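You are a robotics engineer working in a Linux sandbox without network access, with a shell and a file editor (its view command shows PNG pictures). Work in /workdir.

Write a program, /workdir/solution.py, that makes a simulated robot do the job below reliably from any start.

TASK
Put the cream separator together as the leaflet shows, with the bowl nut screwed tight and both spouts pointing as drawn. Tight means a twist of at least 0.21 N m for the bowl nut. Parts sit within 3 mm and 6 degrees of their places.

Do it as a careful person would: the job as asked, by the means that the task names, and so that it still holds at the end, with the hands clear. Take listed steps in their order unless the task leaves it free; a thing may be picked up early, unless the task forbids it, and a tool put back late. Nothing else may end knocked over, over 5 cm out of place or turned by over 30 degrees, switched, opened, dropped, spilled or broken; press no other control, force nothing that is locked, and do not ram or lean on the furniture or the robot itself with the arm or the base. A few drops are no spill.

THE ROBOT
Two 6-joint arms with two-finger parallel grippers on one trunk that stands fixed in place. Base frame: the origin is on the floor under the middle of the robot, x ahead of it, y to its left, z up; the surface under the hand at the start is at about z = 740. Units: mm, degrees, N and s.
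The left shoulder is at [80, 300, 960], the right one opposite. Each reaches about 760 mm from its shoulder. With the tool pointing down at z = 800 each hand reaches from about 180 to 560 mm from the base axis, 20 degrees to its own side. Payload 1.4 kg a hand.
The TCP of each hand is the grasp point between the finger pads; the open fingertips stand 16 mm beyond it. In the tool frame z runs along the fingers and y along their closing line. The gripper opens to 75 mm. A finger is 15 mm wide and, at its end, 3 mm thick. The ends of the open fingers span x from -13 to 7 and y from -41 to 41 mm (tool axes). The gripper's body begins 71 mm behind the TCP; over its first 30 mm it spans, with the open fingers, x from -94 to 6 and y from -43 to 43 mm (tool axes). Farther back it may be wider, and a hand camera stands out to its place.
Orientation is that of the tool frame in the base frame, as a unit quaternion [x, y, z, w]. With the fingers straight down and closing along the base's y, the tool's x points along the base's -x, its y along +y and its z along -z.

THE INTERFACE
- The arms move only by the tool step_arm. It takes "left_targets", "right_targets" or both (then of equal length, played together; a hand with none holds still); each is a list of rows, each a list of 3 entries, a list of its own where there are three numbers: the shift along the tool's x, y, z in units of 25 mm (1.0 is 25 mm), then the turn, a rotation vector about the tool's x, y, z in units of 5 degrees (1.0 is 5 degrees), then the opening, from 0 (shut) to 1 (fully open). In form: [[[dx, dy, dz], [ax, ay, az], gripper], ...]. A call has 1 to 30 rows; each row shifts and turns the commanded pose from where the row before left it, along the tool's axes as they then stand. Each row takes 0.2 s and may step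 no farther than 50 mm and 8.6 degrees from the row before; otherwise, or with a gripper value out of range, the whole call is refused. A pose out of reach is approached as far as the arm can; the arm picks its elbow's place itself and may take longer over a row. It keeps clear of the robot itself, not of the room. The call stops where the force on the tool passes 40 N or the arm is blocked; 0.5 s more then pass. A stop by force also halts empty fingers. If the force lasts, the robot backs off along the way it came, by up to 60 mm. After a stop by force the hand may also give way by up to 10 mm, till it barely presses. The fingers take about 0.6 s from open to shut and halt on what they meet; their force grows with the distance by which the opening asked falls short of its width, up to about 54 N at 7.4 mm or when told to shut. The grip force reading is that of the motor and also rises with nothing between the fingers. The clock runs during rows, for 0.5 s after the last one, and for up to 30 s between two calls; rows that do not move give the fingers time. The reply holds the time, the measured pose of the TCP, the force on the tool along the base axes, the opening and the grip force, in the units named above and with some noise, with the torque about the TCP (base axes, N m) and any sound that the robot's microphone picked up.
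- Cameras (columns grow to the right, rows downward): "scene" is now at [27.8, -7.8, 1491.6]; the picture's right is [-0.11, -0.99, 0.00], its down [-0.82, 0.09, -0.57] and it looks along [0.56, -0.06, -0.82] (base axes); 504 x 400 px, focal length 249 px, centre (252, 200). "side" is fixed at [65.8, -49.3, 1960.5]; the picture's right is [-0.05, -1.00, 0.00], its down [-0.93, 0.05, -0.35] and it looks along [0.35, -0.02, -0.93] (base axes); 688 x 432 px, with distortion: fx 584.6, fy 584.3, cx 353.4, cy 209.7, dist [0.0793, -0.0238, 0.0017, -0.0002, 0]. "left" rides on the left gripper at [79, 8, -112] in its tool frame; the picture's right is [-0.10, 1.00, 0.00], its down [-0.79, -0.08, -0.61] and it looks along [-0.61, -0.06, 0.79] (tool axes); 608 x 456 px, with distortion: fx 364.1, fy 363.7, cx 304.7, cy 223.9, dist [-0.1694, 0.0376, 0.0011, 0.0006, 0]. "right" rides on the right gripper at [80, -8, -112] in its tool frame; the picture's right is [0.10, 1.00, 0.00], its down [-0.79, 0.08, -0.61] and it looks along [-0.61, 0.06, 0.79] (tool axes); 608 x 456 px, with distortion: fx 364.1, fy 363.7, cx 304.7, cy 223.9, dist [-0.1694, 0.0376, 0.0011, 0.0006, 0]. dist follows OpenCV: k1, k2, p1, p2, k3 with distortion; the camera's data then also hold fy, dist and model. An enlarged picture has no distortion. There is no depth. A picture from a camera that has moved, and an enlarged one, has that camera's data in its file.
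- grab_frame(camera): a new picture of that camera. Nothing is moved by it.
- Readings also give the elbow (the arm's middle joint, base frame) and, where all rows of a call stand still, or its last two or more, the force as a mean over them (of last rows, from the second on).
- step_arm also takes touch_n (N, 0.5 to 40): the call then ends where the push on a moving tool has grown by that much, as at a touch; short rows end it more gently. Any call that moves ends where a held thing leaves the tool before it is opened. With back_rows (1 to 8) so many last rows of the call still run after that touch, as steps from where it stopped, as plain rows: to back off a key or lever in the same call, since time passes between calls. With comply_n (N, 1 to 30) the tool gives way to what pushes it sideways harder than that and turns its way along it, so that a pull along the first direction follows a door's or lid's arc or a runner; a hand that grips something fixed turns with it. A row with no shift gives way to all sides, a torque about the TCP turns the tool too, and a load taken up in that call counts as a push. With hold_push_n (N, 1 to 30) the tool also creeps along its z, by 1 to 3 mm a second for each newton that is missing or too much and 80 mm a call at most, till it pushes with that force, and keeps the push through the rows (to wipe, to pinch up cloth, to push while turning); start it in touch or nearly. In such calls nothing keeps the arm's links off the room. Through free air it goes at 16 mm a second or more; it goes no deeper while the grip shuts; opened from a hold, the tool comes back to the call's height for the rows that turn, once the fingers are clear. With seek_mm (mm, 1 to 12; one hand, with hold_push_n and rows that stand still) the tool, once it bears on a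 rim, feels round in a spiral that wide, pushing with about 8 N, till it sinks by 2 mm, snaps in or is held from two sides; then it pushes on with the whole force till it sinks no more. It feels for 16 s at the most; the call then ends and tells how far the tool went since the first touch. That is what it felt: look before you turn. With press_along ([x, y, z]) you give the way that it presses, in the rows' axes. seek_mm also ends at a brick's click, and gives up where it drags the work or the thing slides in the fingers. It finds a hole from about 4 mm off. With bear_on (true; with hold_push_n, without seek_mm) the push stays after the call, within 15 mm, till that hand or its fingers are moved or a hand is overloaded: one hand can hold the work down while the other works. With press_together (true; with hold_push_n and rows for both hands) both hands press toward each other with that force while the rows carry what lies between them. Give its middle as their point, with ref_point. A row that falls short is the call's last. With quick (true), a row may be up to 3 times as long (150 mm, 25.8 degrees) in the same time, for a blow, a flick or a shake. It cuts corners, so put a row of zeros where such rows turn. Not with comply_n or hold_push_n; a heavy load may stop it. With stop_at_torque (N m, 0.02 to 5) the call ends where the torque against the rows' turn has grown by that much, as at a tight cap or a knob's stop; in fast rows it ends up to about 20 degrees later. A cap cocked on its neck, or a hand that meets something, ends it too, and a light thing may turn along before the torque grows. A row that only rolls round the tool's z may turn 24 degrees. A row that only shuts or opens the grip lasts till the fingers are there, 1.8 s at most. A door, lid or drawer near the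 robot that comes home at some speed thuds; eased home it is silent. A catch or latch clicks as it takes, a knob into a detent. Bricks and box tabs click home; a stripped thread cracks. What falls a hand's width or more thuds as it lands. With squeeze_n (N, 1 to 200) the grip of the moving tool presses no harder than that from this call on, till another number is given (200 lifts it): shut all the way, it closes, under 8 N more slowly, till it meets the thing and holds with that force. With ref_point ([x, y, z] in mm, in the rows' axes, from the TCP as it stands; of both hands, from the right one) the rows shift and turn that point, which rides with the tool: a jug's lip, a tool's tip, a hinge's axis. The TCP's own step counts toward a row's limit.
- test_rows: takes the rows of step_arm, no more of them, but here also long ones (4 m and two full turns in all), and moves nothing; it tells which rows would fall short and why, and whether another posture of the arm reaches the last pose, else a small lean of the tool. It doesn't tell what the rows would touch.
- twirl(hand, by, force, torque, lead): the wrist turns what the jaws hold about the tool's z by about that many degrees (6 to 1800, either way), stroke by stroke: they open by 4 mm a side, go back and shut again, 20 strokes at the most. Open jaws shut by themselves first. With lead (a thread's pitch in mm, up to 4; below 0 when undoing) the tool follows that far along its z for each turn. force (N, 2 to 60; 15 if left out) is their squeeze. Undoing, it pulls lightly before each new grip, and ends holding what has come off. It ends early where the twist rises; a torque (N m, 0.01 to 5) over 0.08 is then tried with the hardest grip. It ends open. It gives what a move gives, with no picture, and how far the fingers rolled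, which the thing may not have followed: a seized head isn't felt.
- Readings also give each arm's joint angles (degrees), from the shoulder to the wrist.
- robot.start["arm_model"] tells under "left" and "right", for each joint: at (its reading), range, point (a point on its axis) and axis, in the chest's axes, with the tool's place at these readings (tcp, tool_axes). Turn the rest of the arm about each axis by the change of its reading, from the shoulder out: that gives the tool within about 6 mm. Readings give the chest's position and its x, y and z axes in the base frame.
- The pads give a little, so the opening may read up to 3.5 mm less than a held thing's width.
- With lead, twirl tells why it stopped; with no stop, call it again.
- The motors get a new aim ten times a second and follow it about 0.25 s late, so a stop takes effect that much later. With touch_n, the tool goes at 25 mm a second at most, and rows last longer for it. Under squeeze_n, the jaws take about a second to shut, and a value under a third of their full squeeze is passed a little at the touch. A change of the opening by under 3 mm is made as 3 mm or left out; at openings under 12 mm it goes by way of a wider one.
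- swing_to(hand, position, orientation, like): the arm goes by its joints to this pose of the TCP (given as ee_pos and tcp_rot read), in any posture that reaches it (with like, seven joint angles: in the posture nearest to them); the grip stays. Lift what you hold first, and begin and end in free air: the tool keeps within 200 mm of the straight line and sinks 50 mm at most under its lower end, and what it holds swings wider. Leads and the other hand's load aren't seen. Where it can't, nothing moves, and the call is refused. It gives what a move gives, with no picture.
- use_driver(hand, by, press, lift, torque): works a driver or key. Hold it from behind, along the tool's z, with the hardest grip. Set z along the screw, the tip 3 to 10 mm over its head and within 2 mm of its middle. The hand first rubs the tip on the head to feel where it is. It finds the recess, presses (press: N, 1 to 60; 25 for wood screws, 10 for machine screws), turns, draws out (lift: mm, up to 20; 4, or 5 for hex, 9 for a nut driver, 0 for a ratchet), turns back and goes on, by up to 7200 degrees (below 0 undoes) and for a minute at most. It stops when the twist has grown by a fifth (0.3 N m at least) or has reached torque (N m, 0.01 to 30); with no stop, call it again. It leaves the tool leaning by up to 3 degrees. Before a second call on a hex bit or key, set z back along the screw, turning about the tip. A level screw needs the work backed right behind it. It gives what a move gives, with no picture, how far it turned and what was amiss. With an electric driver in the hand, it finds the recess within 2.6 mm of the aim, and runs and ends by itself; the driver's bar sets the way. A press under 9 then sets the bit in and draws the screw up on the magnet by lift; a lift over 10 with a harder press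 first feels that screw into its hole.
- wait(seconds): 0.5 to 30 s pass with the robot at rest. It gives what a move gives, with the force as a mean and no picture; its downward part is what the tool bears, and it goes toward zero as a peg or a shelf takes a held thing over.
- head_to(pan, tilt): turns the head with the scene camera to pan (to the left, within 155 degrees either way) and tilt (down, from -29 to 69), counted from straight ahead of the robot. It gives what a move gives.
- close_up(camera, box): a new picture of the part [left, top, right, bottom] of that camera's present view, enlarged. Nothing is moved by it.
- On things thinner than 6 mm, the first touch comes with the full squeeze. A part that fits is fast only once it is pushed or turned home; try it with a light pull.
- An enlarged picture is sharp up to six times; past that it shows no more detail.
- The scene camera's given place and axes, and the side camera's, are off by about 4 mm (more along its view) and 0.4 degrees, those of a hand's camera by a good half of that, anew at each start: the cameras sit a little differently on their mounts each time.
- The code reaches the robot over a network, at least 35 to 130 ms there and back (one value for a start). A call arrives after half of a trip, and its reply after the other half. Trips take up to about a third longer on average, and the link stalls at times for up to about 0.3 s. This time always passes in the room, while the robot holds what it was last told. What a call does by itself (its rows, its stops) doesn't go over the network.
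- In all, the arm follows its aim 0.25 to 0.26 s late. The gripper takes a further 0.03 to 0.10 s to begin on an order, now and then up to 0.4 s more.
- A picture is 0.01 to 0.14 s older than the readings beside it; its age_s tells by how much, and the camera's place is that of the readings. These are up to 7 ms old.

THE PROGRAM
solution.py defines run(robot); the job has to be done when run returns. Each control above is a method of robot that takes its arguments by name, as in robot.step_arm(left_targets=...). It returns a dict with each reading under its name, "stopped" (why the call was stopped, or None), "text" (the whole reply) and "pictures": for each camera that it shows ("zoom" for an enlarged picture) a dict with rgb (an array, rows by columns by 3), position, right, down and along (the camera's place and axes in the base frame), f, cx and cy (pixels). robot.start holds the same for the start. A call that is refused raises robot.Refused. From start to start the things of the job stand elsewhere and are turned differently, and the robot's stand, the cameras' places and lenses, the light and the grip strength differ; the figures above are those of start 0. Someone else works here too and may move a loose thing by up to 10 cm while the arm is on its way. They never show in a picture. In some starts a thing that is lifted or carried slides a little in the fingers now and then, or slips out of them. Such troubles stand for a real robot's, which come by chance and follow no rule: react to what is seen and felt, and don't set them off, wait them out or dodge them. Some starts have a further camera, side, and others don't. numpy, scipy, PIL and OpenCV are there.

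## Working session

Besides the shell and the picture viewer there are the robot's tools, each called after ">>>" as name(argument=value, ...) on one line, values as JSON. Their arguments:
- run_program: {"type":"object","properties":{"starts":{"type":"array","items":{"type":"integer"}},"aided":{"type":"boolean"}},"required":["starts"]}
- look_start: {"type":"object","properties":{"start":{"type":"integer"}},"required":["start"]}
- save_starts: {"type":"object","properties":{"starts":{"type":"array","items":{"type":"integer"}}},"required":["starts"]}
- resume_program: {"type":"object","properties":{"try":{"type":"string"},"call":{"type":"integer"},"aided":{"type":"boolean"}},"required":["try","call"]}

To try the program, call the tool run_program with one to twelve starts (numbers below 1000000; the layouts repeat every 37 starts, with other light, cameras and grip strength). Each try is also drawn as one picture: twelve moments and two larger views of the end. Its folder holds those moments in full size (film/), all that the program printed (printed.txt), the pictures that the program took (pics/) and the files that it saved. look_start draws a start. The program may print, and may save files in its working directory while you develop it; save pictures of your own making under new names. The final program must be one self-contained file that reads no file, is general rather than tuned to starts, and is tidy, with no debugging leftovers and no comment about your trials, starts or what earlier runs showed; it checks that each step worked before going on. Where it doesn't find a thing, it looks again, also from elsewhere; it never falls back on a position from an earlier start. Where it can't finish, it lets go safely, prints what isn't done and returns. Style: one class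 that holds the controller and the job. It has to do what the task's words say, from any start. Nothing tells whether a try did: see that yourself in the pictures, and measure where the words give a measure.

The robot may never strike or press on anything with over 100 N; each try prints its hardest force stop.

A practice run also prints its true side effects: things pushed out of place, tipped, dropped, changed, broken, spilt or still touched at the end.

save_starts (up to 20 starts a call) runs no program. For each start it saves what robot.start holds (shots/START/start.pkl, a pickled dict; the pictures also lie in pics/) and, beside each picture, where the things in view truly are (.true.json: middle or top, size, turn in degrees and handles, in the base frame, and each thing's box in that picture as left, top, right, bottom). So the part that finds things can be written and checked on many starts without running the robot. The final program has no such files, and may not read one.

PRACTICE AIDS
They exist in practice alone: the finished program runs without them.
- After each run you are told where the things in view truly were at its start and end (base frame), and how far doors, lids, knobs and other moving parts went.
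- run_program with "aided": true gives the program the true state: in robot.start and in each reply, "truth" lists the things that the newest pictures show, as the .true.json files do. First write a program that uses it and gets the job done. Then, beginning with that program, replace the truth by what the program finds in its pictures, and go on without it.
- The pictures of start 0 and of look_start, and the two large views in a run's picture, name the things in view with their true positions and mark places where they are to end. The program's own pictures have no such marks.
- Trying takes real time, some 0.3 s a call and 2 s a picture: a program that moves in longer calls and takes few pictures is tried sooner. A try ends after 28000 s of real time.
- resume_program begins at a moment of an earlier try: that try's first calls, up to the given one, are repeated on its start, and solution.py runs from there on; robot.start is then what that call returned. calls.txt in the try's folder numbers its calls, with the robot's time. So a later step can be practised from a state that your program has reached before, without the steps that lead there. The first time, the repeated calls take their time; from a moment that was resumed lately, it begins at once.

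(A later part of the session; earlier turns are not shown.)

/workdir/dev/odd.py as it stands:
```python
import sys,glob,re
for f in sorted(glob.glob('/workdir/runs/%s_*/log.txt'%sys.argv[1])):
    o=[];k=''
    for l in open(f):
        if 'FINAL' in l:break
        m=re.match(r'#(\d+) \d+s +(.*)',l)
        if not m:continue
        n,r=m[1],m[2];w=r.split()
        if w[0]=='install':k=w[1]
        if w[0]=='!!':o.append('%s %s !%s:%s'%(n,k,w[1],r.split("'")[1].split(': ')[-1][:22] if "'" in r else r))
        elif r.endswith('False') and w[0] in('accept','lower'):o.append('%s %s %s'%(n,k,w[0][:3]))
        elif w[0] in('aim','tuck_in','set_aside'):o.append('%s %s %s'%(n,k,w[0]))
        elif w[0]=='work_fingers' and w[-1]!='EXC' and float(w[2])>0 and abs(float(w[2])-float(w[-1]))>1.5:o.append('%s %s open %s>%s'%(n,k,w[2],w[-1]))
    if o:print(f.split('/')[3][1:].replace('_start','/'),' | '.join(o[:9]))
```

>>> run_program(starts=[90,91,92,93,94,95,96,97,98,99,100,101], aided=true)

```text
start 90: the program ran to its end; ended at 1645 s after 1105 calls; force stops 0; side effects: none; picture: runs/039_start90/film.png
truly, at the start (base frame, mm): bowl bottom middle [542.0, -503.0, 780.0], turned -82.0 degrees; rubber ring middle [551.0, -233.0, 751.0], turned -90.0 degrees; distributor cone middle [647.0, -335.0, 759.0], turned -179.0 degrees; cone disc middle [334.0, -298.0, 768.0], turned -86.0 degrees; cone disc middle [340.0, -380.0, 768.0], turned -86.0 degrees; cone disc middle [346.0, -462.0, 768.0], turned -86.0 degrees; cone disc middle [351.0, -544.0, 768.0], turned -86.0 degrees; cone disc middle [416.0, -293.0, 768.0], turned -86.0 degrees; cone disc middle [422.0, -374.0, 768.0], turned -86.0 degrees; cone disc middle [433.0, -538.0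, 768.0], turned -86.0 degrees; necked disc middle [427.0, -456.0, 773.0], turned -86.0 degrees; bowl hood middle [652.0, -119.0, 769.0], turned 19.0 degrees; milk spout middle [639.0, 120.0, 769.0], turned 173.0 degrees; cream spout middle [395.0, 315.0, 757.0], turned 108.0 degrees; float chamber middle [299.0, 99.0, 761.0], turned -111.0 degrees; float middle [433.0, 49.0, 753.0], turned 143.0 degrees
truly, at the end (base frame, mm): bowl bottom middle [500.0, -70.0, 886.0], turned -37.0 degrees; rubber ring middle [499.0, -70.0, 853.0], turned -163.0 degrees; distributor cone middle [500.0, -70.0, 882.0], turned -161.0 degrees; cone disc middle [500.0, -70.0, 887.0], turned -70.0 degrees; cone disc middle [500.0, -70.0, 884.0], turned -49.0 degrees; cone disc middle [501.0, -70.0, 881.0], turned -98.0 degrees; cone disc middle [500.0, -71.0, 878.0], turned -29.0 degrees; cone disc middle [500.0, -70.0, 875.0], turned -79.0 degrees; cone disc middle [501.0, -70.0, 872.0], turned -96.0 degrees; cone disc middle [500.0, -71.0, 869.0], turned -36.0 degrees; necked disc middle [500.0, -70.0, 895.0], turned -51.0 degrees; bowl hood middle [500.0, -69.0, 884.0], turned -115.0 degrees; milk spout middle [500.0, -37.0, 874.0], turned 90.0 degrees; cream spout middle [501.0, -103.0, 914.0], turned -91.0 degrees; float chamber middle [501.0, -70.0, 945.0], turned -151.0 degrees; float middle [501.0, -71.0, 947.0], turned 162.0 degrees
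fitted 19 cpu 475

start 91: the program ran to its end; ended at 1550 s after 1035 calls; force stops 0; side effects: none; picture: runs/039_start91/film.png
truly, at the start (base frame, mm): bowl bottom middle [664.0, -142.0, 780.0], turned -64.0 degrees; rubber ring middle [434.0, -339.0, 751.0], turned -93.0 degrees; distributor cone middle [517.0, -351.0, 759.0], turned 122.0 degrees; cone disc middle [255.0, -224.0, 768.0], turned -88.0 degrees; cone disc middle [257.0, -306.0, 768.0], turned -88.0 degrees; cone disc middle [260.0, -388.0, 768.0], turned -88.0 degrees; cone disc middle [262.0, -470.0, 768.0], turned -88.0 degrees; cone disc middle [337.0, -222.0, 768.0], turned -88.0 degrees; cone disc middle [339.0, -304.0, 768.0], turned -88.0 degrees; cone disc middle [344.0, -468.0, 768.0], turned -88.0 degrees; necked disc middle [342.0, -386.0, 773.0], turned -88.0 degrees; bowl hood middle [450.0, -233.0, 769.0], turned -133.0 degrees; milk spout middle [563.0, 116.0, 769.0], turned 4.0 degrees; cream spout middle [335.0, 398.0, 757.0], turned 3.0 degrees; float chamber middle [367.0, 107.0, 761.0], turned -152.0 degrees; float middle [574.0, 2.0, 753.0], turned -94.0 degrees
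truly, at the end (base frame, mm): bowl bottom middle [450.0, -70.0, 886.0], turned -37.0 degrees; rubber ring middle [450.0, -70.0, 853.0], turned 15.0 degrees; distributor cone middle [450.0, -71.0, 882.0], turned 146.0 degrees; cone disc middle [450.0, -71.0, 887.0], turned -79.0 degrees; cone disc middle [450.0, -70.0, 884.0], turned -77.0 degrees; cone disc middle [450.0, -72.0, 881.0], turned -94.0 degrees; cone disc middle [451.0, -70.0, 878.0], turned 3.0 degrees; cone disc middle [449.0, -71.0, 875.0], turned -78.0 degrees; cone disc middle [451.0, -70.0, 872.0], turned -59.0 degrees; cone disc middle [450.0, -70.0, 869.0], turned -35.0 degrees; necked disc middle [450.0, -70.0, 895.0], turned -51.0 degrees; bowl hood middle [449.0, -70.0, 884.0], turned -123.0 degrees; milk spout middle [450.0, -36.0, 874.0], turned 90.0 degrees; cream spout middle [449.0, -102.0, 914.0], turned -91.0 degrees; float chamber middle [450.0, -70.0, 945.0], turned -162.0 degrees; float middle [451.0, -70.0, 947.0], turned -85.0 degrees
fitted 19 cpu 423

start 92: the program ran to its end; ended at 1923 s after 1167 calls; force stops 0; side effects: none; picture: runs/039_start92/film.png
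truly, at the start (base frame, mm): bowl bottom middle [530.0, -168.0, 780.0], turned 171.0 degrees; rubber ring middle [513.0, -310.0, 751.0], turned -86.0 degrees; distributor cone middle [589.0, -414.0, 759.0], turned 97.0 degrees; cone disc middle [340.0, -230.0, 768.0], turned -88.0 degrees; cone disc middle [344.0, -312.0, 768.0], turned -88.0 degrees; cone disc middle [347.0, -394.0, 768.0], turned -88.0 degrees; cone disc middle [350.0, -476.0, 768.0], turned -88.0 degrees; cone disc middle [422.0, -227.0, 768.0], turned -88.0 degrees; cone disc middle [426.0, -309.0, 768.0], turned -88.0 degrees; cone disc middle [432.0, -473.0, 768.0], turned -88.0 degrees; necked disc middle [429.0, -391.0, 773.0], turned -88.0 degrees; bowl hood middle [619.0, -281.0, 769.0], turned -139.0 degrees; milk spout middle [701.0, 115.0, 769.0], turned 76.0 degrees; cream spout middle [385.0, 415.0, 757.0], turned 100.0 degrees; float chamber middle [353.0, 176.0, 761.0], turned -87.0 degrees; float middle [358.0, -75.0, 753.0], turned 63.0 degrees
truly, at the end (base frame, mm): bowl bottom middle [500.0, -20.0, 886.0], turned -156.0 degrees; rubber ring middle [501.0, -20.0, 853.0], turned -7.0 degrees; distributor cone middle [500.0, -20.0, 882.0], turned 112.0 degrees; cone disc middle [500.0, -20.0, 887.0], turned -67.0 degrees; cone disc middle [500.0, -19.0, 884.0], turned -49.0 degrees; cone disc middle [500.0, -19.0, 881.0], turned -82.0 degrees; cone disc middle [500.0, -20.0, 878.0], turned -37.0 degrees; cone disc middle [499.0, -20.0, 875.0], turned -78.0 degrees; cone disc middle [499.0, -20.0, 872.0], turned -108.0 degrees; cone disc middle [500.0, -19.0, 869.0], turned -38.0 degrees; necked disc middle [500.0, -20.0, 895.0], turned -33.0 degrees; bowl hood middle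 [500.0, -20.0, 884.0], turned 113.0 degrees; milk spout middle [500.0, 13.0, 874.0], turned 90.0 degrees; cream spout middle [501.0, -52.0, 914.0], turned -90.0 degrees; float chamber middle [500.0, -18.0, 945.0], turned -109.0 degrees; float middle [498.0, -18.0, 947.0], turned 63.0 degrees
fitted 19 cpu 559

start 93: the program ran to its end; ended at 1803 s after 1229 calls; force stops 0; side effects: none; picture: runs/039_start93/film.png
truly, at the start (base frame, mm): bowl bottom middle [596.0, -472.0, 780.0], turned -66.0 degrees; rubber ring middle [521.0, -313.0, 751.0], turned -103.0 degrees; distributor cone middle [509.0, -402.0, 759.0], turned -93.0 degrees; cone disc middle [318.0, -232.0, 768.0], turned -83.0 degrees; cone disc middle [327.0, -313.0, 768.0], turned -83.0 degrees; cone disc middle [336.0, -395.0, 768.0], turned -83.0 degrees; cone disc middle [346.0, -476.0, 768.0], turned -83.0 degrees; cone disc middle [399.0, -222.0, 768.0], turned -83.0 degrees; cone disc middle [408.0, -304.0, 768.0], turned -83.0 degrees; cone disc middle [427.0, -467.0, 768.0], turned -83.0 degrees; necked disc middle [418.0, -385.0, 773.0], turned -83.0 degrees; bowl hood middle [616.0, -351.0, 769.0], turned 75.0 degrees; milk spout middle [673.0, 87.0, 769.0], turned 158.0 degrees; cream spout middle [353.0, 295.0, 757.0], turned -100.0 degrees; float chamber middle [397.0, 104.0, 761.0], turned 166.0 degrees; float middle [311.0, -59.0, 753.0], turned -41.0 degrees
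truly, at the end (base frame, mm): bowl bottom middle [500.0, -70.0, 886.0], turned -36.0 degrees; rubber ring middle [499.0, -69.0, 853.0], turned -153.0 degrees; distributor cone middle [500.0, -71.0, 882.0], turned -71.0 degrees; cone disc middle [501.0, -71.0, 887.0], turned -79.0 degrees; cone disc middle [500.0, -71.0, 884.0], turned -40.0 degrees; cone disc middle [500.0, -71.0, 881.0], turned -89.0 degrees; cone disc middle [500.0, -71.0, 878.0], turned -27.0 degrees; cone disc middle [500.0, -72.0, 875.0], turned -70.0 degrees; cone disc middle [501.0, -71.0, 872.0], turned -90.0 degrees; cone disc middle [500.0, -71.0, 869.0], turned -35.0 degrees; necked disc middle [500.0, -70.0, 895.0], turned -42.0 degrees; bowl hood middle [500.0, -70.0, 884.0], turned -70.0 degrees; milk spout middle [501.0, -37.0, 874.0], turned 89.0 degrees; cream spout middle [501.0, -104.0, 914.0], turned -90.0 degrees; float chamber middle [501.0, -71.0, 945.0], turned 144.0 degrees; float middle [500.0, -70.0, 947.0], turned -63.0 degrees
fitted 19 cpu 444

start 94: the program ran to its end; ended at 1489 s after 977 calls; force stops 0; side effects: none; picture: runs/039_start94/film.png
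truly, at the start (base frame, mm): bowl bottom middle [570.0, -360.0, 780.0], turned 107.0 degrees; rubber ring middle [439.0, -351.0, 751.0], turned -100.0 degrees; distributor cone middle [488.0, -500.0, 759.0], turned -5.0 degrees; cone disc middle [262.0, -269.0, 768.0], turned -90.0 degrees; cone disc middle [261.0, -351.0, 768.0], turned -90.0 degrees; cone disc middle [261.0, -433.0, 768.0], turned -90.0 degrees; cone disc middle [261.0, -515.0, 768.0], turned -90.0 degrees; cone disc middle [344.0, -269.0, 768.0], turned -90.0 degrees; cone disc middle [343.0, -351.0, 768.0], turned -90.0 degrees; cone disc middle [343.0, -515.0, 768.0], turned -90.0 degrees; necked disc middle [343.0, -433.0, 773.0], turned -90.0 degrees; bowl hood middle [462.0, -215.0, 769.0], turned -117.0 degrees; milk spout middle [564.0, 104.0, 769.0], turned -2.0 degrees; cream spout middle [281.0, 353.0, 757.0], turned 88.0 degrees; float chamber middle [294.0, 91.0, 761.0], turned 45.0 degrees; float middle [310.0, -146.0, 753.0], turned 148.0 degrees
truly, at the end (base frame, mm): bowl bottom middle [450.0, -70.0, 886.0], turned 143.0 degrees; rubber ring middle [449.0, -70.0, 853.0], turned 10.0 degrees; distributor cone middle [449.0, -70.0, 882.0], turned 49.0 degrees; cone disc middle [450.0, -70.0, 878.0], turned -69.0 degrees; cone disc middle [450.0, -71.0, 881.0], turned -9.0 degrees; cone disc middle [449.0, -71.0, 884.0], turned 22.0 degrees; cone disc middle [449.0, -71.0, 887.0], turned -38.0 degrees; cone disc middle [449.0, -70.0, 869.0], turned -76.0 degrees; cone disc middle [450.0, -70.0, 872.0], turned -67.0 degrees; cone disc middle [449.0, -71.0, 875.0], turned -26.0 degrees; necked disc middle [450.0, -71.0, 895.0], turned -49.0 degrees; milk spout middle [449.0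, -37.0, 874.0], turned 90.0 degrees; cream spout middle [450.0, -103.0, 914.0], turned -90.0 degrees; float chamber middle [450.0, -71.0, 945.0], turned 15.0 degrees; float middle [451.0, -70.0, 947.0], turned 148.0 degrees; milk tank middle [449.0, -71.0, 1002.0], turned -139.0 degrees
fitted 19 cpu 372

start 95: the program ran to its end; ended at 1521 s after 1056 calls; force stops 0; side effects: none; picture: runs/039_start95/film.png
truly, at the start (base frame, mm): bowl bottom middle [452.0, -233.0, 780.0], turned -68.0 degrees; rubber ring middle [486.0, -347.0, 751.0], turned -110.0 degrees; distributor cone middle [472.0, -447.0, 759.0], turned -148.0 degrees; cone disc middle [275.0, -243.0, 768.0], turned -92.0 degrees; cone disc middle [273.0, -325.0, 768.0], turned -92.0 degrees; cone disc middle [270.0, -407.0, 768.0], turned -92.0 degrees; cone disc middle [267.0, -489.0, 768.0], turned -92.0 degrees; cone disc middle [357.0, -246.0, 768.0], turned -92.0 degrees; cone disc middle [355.0, -328.0, 768.0], turned -92.0 degrees; cone disc middle [349.0, -492.0, 768.0], turned -92.0 degrees; necked disc middle [352.0, -410.0, 773.0], turned -92.0 degrees; bowl hood middle [579.0, -265.0, 769.0], turned 90.0 degrees; milk spout middle [591.0, 93.0, 769.0], turned 1.0 degrees; cream spout middle [290.0, 339.0, 757.0], turned -39.0 degrees; float chamber middle [390.0, 126.0, 761.0], turned 79.0 degrees; float middle [574.0, -169.0, 753.0], turned 49.0 degrees
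truly, at the end (base frame, mm): bowl bottom middle [450.0, -70.0, 886.0], turned -37.0 degrees; rubber ring middle [450.0, -70.0, 853.0], turned -154.0 degrees; distributor cone middle [450.0, -70.0, 882.0], turned -115.0 degrees; cone disc middle [450.0, -70.0, 878.0], turned -117.0 degrees; cone disc middle [450.0, -70.0, 881.0], turned -19.0 degrees; cone disc middle [450.0, -70.0, 884.0], turned -107.0 degrees; cone disc middle [449.0, -70.0, 887.0], turned -17.0 degrees; cone disc middle [449.0, -70.0, 869.0], turned -87.0 degrees; cone disc middle [450.0, -70.0, 872.0], turned -98.0 degrees; cone disc middle [450.0, -69.0, 875.0], turned -47.0 degrees; necked disc middle [450.0, -70.0, 895.0], turned -59.0 degrees; bowl hood middle [449.0, -70.0, 884.0], turned 60.0 degrees; milk spout middle [450.0, -37.0, 874.0], turned 90.0 degrees; cream spout middle [451.0, -104.0, 914.0], turned -89.0 degrees; float chamber middle [451.0, -70.0, 945.0], turned 56.0 degrees; float middle [451.0, -70.0, 947.0], turned 38.0 degrees
fitted 19 cpu 393

start 96: the program ran to its end; ended at 1681 s after 1101 calls; force stops 0; side effects: none; picture: runs/039_start96/film.png
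truly, at the start (base frame, mm): bowl bottom middle [647.0, -131.0, 780.0], turned -4.0 degrees; rubber ring middle [460.0, -261.0, 751.0], turned -80.0 degrees; distributor cone middle [501.0, -422.0, 759.0], turned 121.0 degrees; cone disc middle [253.0, -221.0, 768.0], turned -90.0 degrees; cone disc middle [253.0, -303.0, 768.0], turned -90.0 degrees; cone disc middle [253.0, -385.0, 768.0], turned -90.0 degrees; cone disc middle [254.0, -467.0, 768.0], turned -90.0 degrees; cone disc middle [335.0, -221.0, 768.0], turned -90.0 degrees; cone disc middle [335.0, -303.0, 768.0], turned -90.0 degrees; cone disc middle [336.0, -467.0, 768.0], turned -90.0 degrees; necked disc middle [335.0, -385.0, 773.0], turned -90.0 degrees; bowl hood middle [567.0, -300.0, 769.0], turned -34.0 degrees; milk spout middle [559.0, 83.0, 769.0], turned -73.0 degrees; cream spout middle [344.0, 382.0, 757.0], turned -74.0 degrees; float chamber middle [350.0, 146.0, 761.0], turned -115.0 degrees; float middle [299.0, 15.0, 753.0], turned 35.0 degrees
truly, at the end (base frame, mm): bowl bottom middle [450.0, -70.0, 886.0], turned 24.0 degrees; rubber ring middle [450.0, -70.0, 853.0], turned 10.0 degrees; distributor cone middle [450.0, -70.0, 882.0], turned 152.0 degrees; cone disc middle [450.0, -70.0, 878.0], turned -151.0 degrees; cone disc middle [451.0, -70.0, 881.0], turned -75.0 degrees; cone disc middle [450.0, -70.0, 887.0], turned -109.0 degrees; cone disc middle [450.0, -70.0, 884.0], turned -11.0 degrees; cone disc middle [450.0, -69.0, 869.0], turned -91.0 degrees; cone disc middle [450.0, -70.0, 872.0], turned -84.0 degrees; cone disc middle [451.0, -70.0, 875.0], turned -40.0 degrees; necked disc middle [450.0, -70.0, 895.0], turned -49.0 degrees; bowl hood middle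 [450.0, -69.0, 884.0], turned -153.0 degrees; milk spout middle [450.0, -36.0, 874.0], turned 90.0 degrees; cream spout middle [450.0, -103.0, 914.0], turned -90.0 degrees; float chamber middle [450.0, -70.0, 945.0], turned -136.0 degrees; float middle [450.0, -71.0, 947.0], turned 6.0 degrees
fitted 19 cpu 475

start 97: the program ran to its end; ended at 1773 s after 1216 calls; force stops 0; side effects: none; picture: runs/039_start97/film.png
truly, at the start (base frame, mm): bowl bottom middle [628.0, -254.0, 780.0], turned -149.0 degrees; rubber ring middle [509.0, -193.0, 751.0], turned -119.0 degrees; distributor cone middle [411.0, -549.0, 759.0], turned 2.0 degrees; cone disc middle [314.0, -198.0, 768.0], turned -87.0 degrees; cone disc middle [318.0, -280.0, 768.0], turned -87.0 degrees; cone disc middle [323.0, -361.0, 768.0], turned -87.0 degrees; cone disc middle [327.0, -443.0, 768.0], turned -87.0 degrees; cone disc middle [396.0, -193.0, 768.0], turned -87.0 degrees; cone disc middle [400.0, -275.0, 768.0], turned -87.0 degrees; cone disc middle [409.0, -439.0, 768.0], turned -87.0 degrees; necked disc middle [405.0, -357.0, 773.0], turned -87.0 degrees; bowl hood middle [689.0, -77.0, 769.0], turned -94.0 degrees; milk spout middle [632.0, 89.0, 769.0], turned -37.0 degrees; cream spout middle [393.0, 362.0, 757.0], turned -108.0 degrees; float chamber middle [320.0, 140.0, 761.0], turned -139.0 degrees; float middle [463.0, 155.0, 753.0], turned -179.0 degrees
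truly, at the end (base frame, mm): bowl bottom middle [500.0, -20.0, 886.0], turned -157.0 degrees; rubber ring middle [499.0, -21.0, 853.0], turned -141.0 degrees; distributor cone middle [500.0, -21.0, 882.0], turned 50.0 degrees; cone disc middle [500.0, -21.0, 887.0], turned -121.0 degrees; cone disc middle [500.0, -20.0, 884.0], turned -33.0 degrees; cone disc middle [500.0, -20.0, 881.0], turned -83.0 degrees; cone disc middle [500.0, -21.0, 878.0], turned -33.0 degrees; cone disc middle [500.0, -21.0, 875.0], turned -82.0 degrees; cone disc middle [501.0, -21.0, 872.0], turned -105.0 degrees; cone disc middle [501.0, -21.0, 869.0], turned -43.0 degrees; necked disc middle [500.0, -21.0, 895.0], turned -41.0 degrees; bowl hood middle [499.0, -20.0, 884.0], turned 47.0 degrees; milk spout middle [501.0, 13.0, 874.0], turned 90.0 degrees; cream spout middle [501.0, -54.0, 914.0], turned -90.0 degrees; float chamber middle [501.0, -20.0, 945.0], turned -160.0 degrees; float middle [501.0, -21.0, 947.0], turned -169.0 degrees
fitted 19 cpu 499

start 98: the program ran to its end; ended at 1782 s after 1124 calls; force stops 0; side effects: none; picture: runs/039_start98/film.png
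truly, at the start (base frame, mm): bowl bottom middle [638.0, -209.0, 780.0], turned -11.0 degrees; rubber ring middle [531.0, -148.0, 751.0], turned -86.0 degrees; distributor cone middle [535.0, -267.0, 759.0], turned 8.0 degrees; cone disc middle [330.0, -108.0, 768.0], turned -88.0 degrees; cone disc middle [333.0, -190.0, 768.0], turned -88.0 degrees; cone disc middle [336.0, -271.0, 768.0], turned -88.0 degrees; cone disc middle [339.0, -353.0, 768.0], turned -88.0 degrees; cone disc middle [412.0, -105.0, 768.0], turned -88.0 degrees; cone disc middle [415.0, -187.0, 768.0], turned -88.0 degrees; cone disc middle [420.0, -351.0, 768.0], turned -88.0 degrees; necked disc middle [418.0, -269.0, 773.0], turned -88.0 degrees; bowl hood middle [671.0, -3.0, 769.0], turned -90.0 degrees; milk spout middle [628.0, 252.0, 769.0], turned -72.0 degrees; cream spout middle [358.0, 517.0, 757.0], turned 58.0 degrees; float chamber middle [385.0, 267.0, 761.0], turned 89.0 degrees; float middle [348.0, 120.0, 753.0], turned 31.0 degrees
truly, at the end (base frame, mm): bowl bottom middle [500.0, 80.0, 886.0], turned 24.0 degrees; rubber ring middle [499.0, 79.0, 853.0], turned -135.0 degrees; distributor cone middle [500.0, 81.0, 882.0], turned -18.0 degrees; cone disc middle [500.0, 81.0, 887.0], turned -60.0 degrees; cone disc middle [500.0, 81.0, 884.0], turned -60.0 degrees; cone disc middle [499.0, 80.0, 881.0], turned -112.0 degrees; cone disc middle [500.0, 81.0, 878.0], turned 8.0 degrees; cone disc middle [501.0, 81.0, 875.0], turned -75.0 degrees; cone disc middle [499.0, 81.0, 872.0], turned -38.0 degrees; cone disc middle [500.0, 81.0, 869.0], turned -45.0 degrees; necked disc middle [500.0, 81.0, 895.0], turned -99.0 degrees; bowl hood middle [499.0, 81.0, 884.0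], turned -88.0 degrees; milk spout middle [500.0, 112.0, 874.0], turned 91.0 degrees; cream spout middle [499.0, 47.0, 914.0], turned -90.0 degrees; float chamber middle [500.0, 80.0, 945.0], turned 71.0 degrees; float middle [501.0, 82.0, 947.0], turned 31.0 degrees
fitted 19 cpu 491

start 99: the program ran to its end; ended at 1615 s after 1093 calls; force stops 0; side effects: none; picture: runs/039_start99/film.png
truly, at the start (base frame, mm): bowl bottom middle [632.0, -71.0, 780.0], turned -89.0 degrees; rubber ring middle [511.0, -230.0, 751.0], turned -111.0 degrees; distributor cone middle [607.0, -334.0, 759.0], turned -128.0 degrees; cone disc middle [324.0, -152.0, 768.0], turned -91.0 degrees; cone disc middle [324.0, -234.0, 768.0], turned -91.0 degrees; cone disc middle [323.0, -316.0, 768.0], turned -91.0 degrees; cone disc middle [322.0, -398.0, 768.0], turned -91.0 degrees; cone disc middle [406.0, -153.0, 768.0], turned -91.0 degrees; cone disc middle [406.0, -235.0, 768.0], turned -91.0 degrees; cone disc middle [404.0, -399.0, 768.0], turned -91.0 degrees; necked disc middle [405.0, -317.0, 773.0], turned -91.0 degrees; bowl hood middle [626.0, -167.0, 769.0], turned 60.0 degrees; milk spout middle [594.0, 216.0, 769.0], turned 139.0 degrees; cream spout middle [368.0, 415.0, 757.0], turned -90.0 degrees; float chamber middle [374.0, 191.0, 761.0], turned 66.0 degrees; float middle [313.0, -44.0, 753.0], turned -76.0 degrees
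truly, at the end (base frame, mm): bowl bottom middle [500.0, 30.0, 886.0], turned -97.0 degrees; rubber ring middle [501.0, 29.0, 853.0], turned -132.0 degrees; distributor cone middle [501.0, 30.0, 882.0], turned -86.0 degrees; cone disc middle [500.0, 29.0, 878.0], turned -70.0 degrees; cone disc middle [501.0, 30.0, 881.0], turned -60.0 degrees; cone disc middle [500.0, 30.0, 884.0], turned -109.0 degrees; cone disc middle [501.0, 30.0, 887.0], turned 0.0 degrees; cone disc middle [500.0, 30.0, 869.0], turned -79.0 degrees; cone disc middle [500.0, 30.0, 872.0], turned -47.0 degrees; cone disc middle [501.0, 29.0, 875.0], turned -39.0 degrees; necked disc middle [501.0, 30.0, 895.0], turned -101.0 degrees; bowl hood middle [501.0, 30.0, 884.0], turned 79.0 degrees; milk spout middle [501.0, 63.0, 874.0], turned 89.0 degrees; cream spout middle [501.0, -2.0, 914.0], turned -90.0 degrees; float chamber middle [500.0, 31.0, 945.0], turned 47.0 degrees; float middle [500.0, 32.0, 947.0], turned -46.0 degrees
fitted 19 cpu 434

start 100: the program ran to its end; ended at 2048 s after 1268 calls; force stops 0; side effects: none; picture: runs/039_start100/film.png
truly, at the start (base frame, mm): bowl bottom middle [565.0, -322.0, 780.0], turned -4.0 degrees; rubber ring middle [474.0, -137.0, 751.0], turned -61.0 degrees; distributor cone middle [460.0, -412.0, 759.0], turned -49.0 degrees; cone disc middle [252.0, -170.0, 768.0], turned -85.0 degrees; cone disc middle [259.0, -252.0, 768.0], turned -85.0 degrees; cone disc middle [265.0, -334.0, 768.0], turned -85.0 degrees; cone disc middle [272.0, -415.0, 768.0], turned -85.0 degrees; cone disc middle [334.0, -164.0, 768.0], turned -85.0 degrees; cone disc middle [340.0, -245.0, 768.0], turned -85.0 degrees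; cone disc middle [354.0, -409.0, 768.0], turned -85.0 degrees; necked disc middle [347.0, -327.0, 773.0], turned -85.0 degrees; bowl hood middle [692.0, -66.0, 769.0], turned 9.0 degrees; milk spout middle [577.0, 276.0, 769.0], turned -139.0 degrees; cream spout middle [332.0, 401.0, 757.0], turned -54.0 degrees; float chamber middle [281.0, 178.0, 761.0], turned -171.0 degrees; float middle [279.0, 60.0, 753.0], turned -176.0 degrees
truly, at the end (base frame, mm): bowl bottom middle [450.0, 30.0, 886.0], turned 23.0 degrees; rubber ring middle [450.0, 30.0, 853.0], turned -126.0 degrees; distributor cone middle [450.0, 30.0, 882.0], turned -2.0 degrees; cone disc middle [450.0, 30.0, 887.0], turned -61.0 degrees; cone disc middle [451.0, 30.0, 884.0], turned -63.0 degrees; cone disc middle [450.0, 30.0, 881.0], turned 51.0 degrees; cone disc middle [451.0, 30.0, 878.0], turned -102.0 degrees; cone disc middle [451.0, 30.0, 875.0], turned -90.0 degrees; cone disc middle [451.0, 30.0, 869.0], turned -90.0 degrees; cone disc middle [450.0, 30.0, 872.0], turned 88.0 degrees; necked disc middle [451.0, 30.0, 895.0], turned -39.0 degrees; bowl hood middle [450.0, 31.0, 884.0], turned 14.0 degrees; milk spout middle [450.0, 64.0, 874.0], turned 91.0 degrees; cream spout middle [450.0, -2.0, 914.0], turned -90.0 degrees; float chamber middle [451.0, 31.0, 945.0], turned 159.0 degrees; float middle [451.0, 31.0, 947.0], turned -146.0 degrees
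fitted 19 cpu 586

start 101: the program ran to its end; ended at 1762 s after 1150 calls; force stops 0; side effects: none; picture: runs/039_start101/film.png
truly, at the start (base frame, mm): bowl bottom middle [454.0, -413.0, 780.0], turned -31.0 degrees; rubber ring middle [528.0, -210.0, 751.0], turned -106.0 degrees; distributor cone middle [640.0, -260.0, 759.0], turned -111.0 degrees; cone disc middle [314.0, -52.0, 768.0], turned -93.0 degrees; cone disc middle [309.0, -134.0, 768.0], turned -93.0 degrees; cone disc middle [304.0, -216.0, 768.0], turned -93.0 degrees; cone disc middle [299.0, -298.0, 768.0], turned -93.0 degrees; cone disc middle [396.0, -57.0, 768.0], turned -93.0 degrees; cone disc middle [391.0, -139.0, 768.0], turned -93.0 degrees; cone disc middle [381.0, -302.0, 768.0], turned -93.0 degrees; necked disc middle [386.0, -221.0, 773.0], turned -93.0 degrees; bowl hood middle [579.0, -69.0, 769.0], turned -172.0 degrees; milk spout middle [676.0, 267.0, 769.0], turned -65.0 degrees; cream spout middle [337.0, 485.0, 757.0], turned -77.0 degrees; float chamber middle [463.0, 267.0, 761.0], turned -63.0 degrees; float middle [329.0, 159.0, 753.0], turned 88.0 degrees
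truly, at the end (base frame, mm): bowl bottom middle [500.0, 80.0, 886.0], turned 23.0 degrees; rubber ring middle [500.0, 79.0, 853.0], turned -124.0 degrees; distributor cone middle [500.0, 80.0, 882.0], turned -79.0 degrees; cone disc middle [500.0, 80.0, 878.0], turned -79.0 degrees; cone disc middle [500.0, 79.0, 881.0], turned -68.0 degrees; cone disc middle [501.0, 80.0, 884.0], turned -139.0 degrees; cone disc middle [500.0, 80.0, 887.0], turned -48.0 degrees; cone disc middle [500.0, 80.0, 869.0], turned -85.0 degrees; cone disc middle [500.0, 79.0, 872.0], turned -31.0 degrees; cone disc middle [500.0, 80.0, 875.0], turned -29.0 degrees; necked disc middle [501.0, 79.0, 895.0], turned -107.0 degrees; bowl hood middle [500.0, 79.0, 884.0], turned 173.0 degrees; milk spout middle [498.0, 113.0, 874.0], turned 92.0 degrees; cream spout middle [499.0, 48.0, 914.0], turned -90.0 degrees; float chamber middle [500.0, 81.0, 945.0], turned -74.0 degrees; float middle [501.0, 81.0, 947.0], turned 102.0 degrees
fitted 19 cpu 536
```

```bash
cd /workdir; cat src/[a-z]_*.py > solution.py; wc solution.py; python -m pyflakes solution.py; grep -n "print\|open(\|truth" solution.py | head -40; cd dev; python odd.py 039 | head -80; grep FINAL ../runs/039_*/log.txt | cut -c1-220 | head -70
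```

```text
  1950  12646 105144 solution.py
1942:            print("The separator is put together.")
1944:            print(f"Stopped: {trouble}. Not done:", ", ".join(PARTS[len(self.stack[1:]):] + ("the last check of the spouts",)))
39/100 102 bottom low | 128 bottom low | 156 bottom low | 161 bottom acc | 195 bottom low | 300 disc !grip:the fingers missed it | 304 disc !grip:it is not where it was | 346 disc !accept:it is not where it was | 379 disc set_aside
39/101 65 bottom !grip:it is not where it was | 454 disc low | 549 hood low | 864 milk acc
39/90 107 ring !grip:the fingers missed it | 851 cream acc
39/91 128 ring low | 141 ring low | 412 disc low
39/92 885 cream acc | 1119 plug aim | 1142 plug aim
39/95 766 cream !grip:the hand is held back
39/96 807 milk acc
39/97 138 ring acc | 138 ring tuck_in | 571 nut !put_on:it does not go on | 905 milk acc
39/98 784 milk !grip:the hand is held back | 793 milk !grip:the hand is held back | 839 milk acc
../runs/039_start100/log.txt:#1268 2001s FINAL  [ -0.7   1.  157. ] [ -0.1  -0.1 184. ] [  0.1  -0.7 219.8] plug [ -0.9  -0.1 232.4] lean [-0.5 -0.6] true [1. 1.] [1. 1.]
../runs/039_start101/log.txt:#1150 1719s FINAL  [ -1.2   1.3 157. ] [ -0.6   0.6 184. ] [ -1.1   0.8 219.6] plug [ -2.1   1.3 229.7] lean [-0.3 -0.1] true [0. 1.] [1. 1.]
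../runs/039_start90/log.txt:#1105 1600s FINAL  [  0.4  -0.  157. ] [  0.9  -0.6 184. ] [  0.2  -0.8 219.8] plug [ -1.   -1.1 229.9] lean [-0.1  0. ] true [1. 0.] [ 1. -1.]
../runs/039_start91/log.txt:#1035 1501s FINAL  [ -0.3   0.7 157. ] [ -0.3  -0.7 184. ] [ -0.4  -0.4 219.4] plug [ -1.3  -0.5 229.9] lean [-0.5  0. ] true [0. 0.] [1. 0.]
../runs/039_start92/log.txt:#1167 1894s FINAL  [ -0.1   1.8 157. ] [ -1.1   1.5 184. ] [ -0.7   1.5 219.5] plug [ -2.7   1.8 230.2] lean [-1.  -0.8] true [0. 2.] [-2.  2.]
../runs/039_start93/log.txt:#1229 1755s FINAL  [  0.2  -0.7 157. ] [  0.1  -1.8 184. ] [ -0.   -1.6 219.5] plug [ -0.9  -1.9 229.6] lean [-0.3 -0.1] true [ 1. -1.] [0. 0.]
../runs/039_start94/log.txt:#977 1442s FINAL  [  0.   -0.5 157. ] [  0.4  -1.3 184. ] [ -0.2  -1.  219.7] plug [ -1.2  -1.1 230. ] lean [-0.6 -0.8] true [ 0. -1.] [1. 0.]
../runs/039_start95/log.txt:#1056 1474s FINAL  [ -0.2  -0.6 157. ] [  0.3   0.4 184. ] [  0.5  -0.7 219.7] plug [ -1.   -0.5 230.2] lean [-0.1 -0.1] true [1. 0.] [1. 0.]
../runs/039_start96/log.txt:#1101 1639s FINAL  [  0.6   0.6 157. ] [  0.1   0.  184. ] [  0.    0.1 219.4] plug [ -1.6   0.6 229.8] lean [-0.2 -0.3] true [0. 0.] [ 0. -1.]
../runs/039_start97/log.txt:#1216 1727s FINAL  [  0.4  -0.4 157. ] [  0.3   0.5 184. ] [  0.4  -0.1 219.5] plug [ -1.7   0.7 230.2] lean [-0.7 -0.3] true [1. 0.] [ 1. -1.]
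../runs/039_start98/log.txt:#1124 1736s FINAL  [ -1.1  -0.3 157. ] [ -0.8  -0.3 184. ] [  0.3  -1.  219.7] plug [ -0.9  -0.7 230.2] lean [-1.   0.1] true [0. 0.] [1. 2.]
../runs/039_start99/log.txt:#1093 1569s FINAL  [  0.2   0.8 157. ] [ -0.4   0.5 184. ] [  0.6  -0.3 220. ] plug [ -0.5   0.7 229.9] lean [-0.2  0.3] true [0. 1.] [0. 2.]
python3.13: No module named pyflakes
```

```bash
cd /workdir/dev; tail -40 ../runs/039_start100/log.txt | cut -c1-200; grep -n "def " ../src/j_job.py
```

```text
#1218 1952s      stack [0.2 0.7 0. ] [-0.1  0.1 -0.1] mi [-0.5 -0. ] -1.2 cr [-0.7  1. ] 0.0 ch [-1.1  1.3] fl [-0.4 -0.1] ta [-1.7  2. ]
#1218 1952s      see plug pic1219 0.52 0.39 0.52 [ -0.7   1.  258.9] lean [-0.4  0.4] d [-0.1 -0.8 -0. ] 1
#1220 1960s      settle 2 [ 0.  -0.5  0.5] [ 0.3 -0.1 -0.1]
#1220 1960s   lower plug [448.6  25.4 980.1]
#1221 1960s      at [ -0.9   2.5 254.5] lean [-0.   0.1] F[-0.3 -0.2  0.1] T[0.02, 0.02, 0.01] o16.8
#1222 1961s      at [ -0.8   2.3 254.3] lean [-0.   0.1] F[0.5 0.  0.1] T[0.05, 0.0, -0.02] o16.8
#1223 1963s      at [ -1.1   2.4 250.7] lean [ 0.3 -0.1] F[-0.5 -0.2 -0.8] T[0.03, 0.05, 0.05] o16.8
#1224 1964s      at [ -1.4   2.6 245.1] lean [ 0.3 -0.1] F[ 2.2 -1.1  0.8] T[-0.02, 0.01, -0.03] o16.8
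#1225 1965s      at [ -1.8   2.7 241.5] lean [ 0.2 -0. ] F[ 1.1 -0.3  0.3] T[0.04, 0.04, -0.02] o16.8
#1226 1966s   lower -> True
#1226 1966s   press_home plug 24
#1227 1967s    work_fingers left 0 -> 16.50
#1228 1969s      push [ -3.4   4.  239.1] lean [-0.1  0.1] F[-0.4 -0.3  9.2] T[0.02, 0.11, -0.02] o16.5
#1229 1970s      push [ -5.4   4.9 236.6] lean [ 0.2 -0.1] F[-1.2  1.4 16.1] T[-0.03, 0.06, 0.0] o16.5
#1230 1972s      push [ -7.3   6.2 227.4] lean [ 1.2 -0.7] F[ 0.3 -1.9 16.3] T[-0.1, -0.08, 0.0] o16.5
#1231 1974s      push [ -8.9   6.8 220.4] lean [ 2.2 -1.4] F[ 1.2 -2.  19.9] T[-0.19, -0.18, 0.03] o16.5
#1232 1975s      push [ -6.6   4.9 227.2] lean [ 1.  -0.6] F[-0.6  0.  11.9] T[-0.08, -0.03, 0.01] o16.5
#1233 1977s      push [ -3.4   3.3 231.4] lean [ 0.4 -0.1] F[-0.9  0.1 -2.6] T[-0.04, -0.05, 0.01] o16.5
#1233 1977s   centre plug
#1237 1979s       tank [ -1.7   2.9 220. ] lean [ 0. -0.]
#1237 1979s      stack [-0.9 -0.5 -0.5] [ 0.4 -0.1  0.1] mi [-0.4  0.5] -1.1 cr [-0.7  1.5] -0.2 ch [-1.4  2.1] fl [-0.4 -0.1] ta [-1.7  2.9]
#1244 1987s      settle 6 [0.3 0.  0.9] [-0.4 -0.2 -0.1]
#1247 1987s       tank [ -1.8   1.1 219.9] lean [-0.   0.5]
#1247 1987s      stack [ 0.3  1.1 -0.2] [-0.2  0.1  0.1] mi [-1.   0.8] -1.3 cr [-1.1  1. ] 0.1 ch [-0.4 -0.1] fl [-0.4 -0.1] ta [-1.8  1.1]
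#1247 1987s   let_go plug
#1248 1990s    work_fingers left 38 -> 38.40
#1253 1993s     stack [0.9 0.4 0.7] [-0. -0. -0.] mi [-1.1  0.5] -1.5 cr [-1.   1.2] 0.2 ch [-0.5 -0.5] fl [-0.4 -0.1] ta [-0.1 -0.6]
#1253 1993s     see plug pic1254 0.69 0.39 0.60 [  0.1  -0.  231.7] lean [-0.6 -0.5]
#1253 1993s  accept plug -> True
#1255 2001s work_fingers left 14.00 -> 14.40
#1258 2001s    tank [ -0.4  -1.1 220.1] lean [-0.   0.4]
#1258 2001s   stack [-0.2 -1.6  1.5] [0.1 0.1 0. ] mi [-1.   0.6] -1.4 cr [-0.6  1.1] 0.3 ch [-0.3 -0.4] fl [-0.4 -0.1] ta [-0.4 -1.1] pl [-0.9 -0.7]
#1261 2001s    tank [ -0.1  -1.2 220.2] lean [-0.1  0.4]
#1261 2001s   stack [ 0.1  0.1 -0. ] [ 0.1 -0.   0. ] mi [-0.8  0.6] -1.3 cr [-0.4  1.1] 0.3 ch [-0.1 -0.5] fl [-0.4 -0.1] ta [-0.1 -1.2] pl [-0.9 -0.7]
#1264 2001s    tank [ -0.2  -1.2 220.2] lean [-0.   0.4]
#1264 2001s   stack [0.1 0.1 0. ] [0.1 0.  0. ] mi [-0.8  0.7] -1.3 cr [-0.3  1.1] 0.4 ch [-0.1 -0.3] fl [-0.4 -0.1] ta [-0.2 -1.2]
#1267 2001s    tank [  0.2  -0.6 219.8] lean [-0.2 -0. ]
#1267 2001s   stack [0. 0. 0.] [ 0. -0.  0.] mi [-0.7  0.9] -1.3 cr [-0.6  1. ] 0.2 ch [-0.1  0. ] fl [-0.4 -0.1] ta [ 0.2 -0.6]
#1267 2001s   see plug pic1268 0.52 0.41 0.65 [ -0.9  -0.1 232.4] lean [-0.5 -0.6]
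#1268 2001s FINAL  [ -0.7   1.  157. ] [ -0.1  -0.1 184. ] [  0.1  -0.7 219.8] plug [ -0.9  -0.1 232.4] lean [-0.5 -0.6] true [1. 1.] [1. 1.]
4:    def on_axis(self, thing):
8:    def near_view(self, hand, thing, margin):
11:    def seek(self, views, thing, places, shifts, step):
21:    def shown(self, views, thing, landmarks=()):
26:    def confirm(self, views, thing, landmarks=(), floor=TABLE - 5):
32:    def track(self, views, thing, places, shifts, step, landmarks=()):
45:    def measure_loose(self, hand, thing):
53:    def measure_held(self, thing, views, landmarks=()):
64:    def look_at_stack(self, thing):
77:    def measure_fitted(self, thing):
92:    def measure_cups(self, plug):
103:    def measure_heading(self, spout):
112:    def caught(self, thing):
116:    def started(self, thing):
121:    def close_in(self, hand, poses, point):
129:    def reach(self, hand, tool, opening):
135:    def grip(self, thing, plan):
153:    def bring(self, thing, place, tolerance=0.8):
160:    def align(self, thing, plan, height):
172:    def lower(self, thing, place):
195:    def bear_down(self, thing, force, travel=0.0):
203:    def press_home(self, plug, force):
211:    def withdraw(self, hand, way):
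216:    def let_go(self, thing):
223:    def set_aside(self, thing, plan):
236:    def put_on(self, thing, plan):
262:    def centre(self, plug):
275:    def tuck_in(self, ring):
281:        def poses(heading):
293:    def accept(self, thing):
309:    def nut_grasp(self, heading, tilt, depth=0.0):
312:    def sweep_range(self, hand, tilt):
320:    def sweep(self, hand, end, sink=0.0):
328:    def screw_down(self, nut):
359:    def tighten(self, hand, headings):
373:    def aim(self, spout):
377:        def poses(tilt):
393:    def check_spouts(self):
405:    def changes(self, view):
417:    def credible(self, thing):
425:    def tumble(self, views, kind, ground, ray, shifts):
439:    def suspects(self, view, kind):
461:    def inspect(self, sighting, guess):
481:    def promise(self, guess):
487:    def outlooks(self, kind):
498:    def search(self, kind):
519:    def next_part(self, kind):
527:    def recover(self, kind):
538:    def install(self, kind):
564:    def clear_hands(self):
576:    def assemble(self):
590:def run(robot):
```

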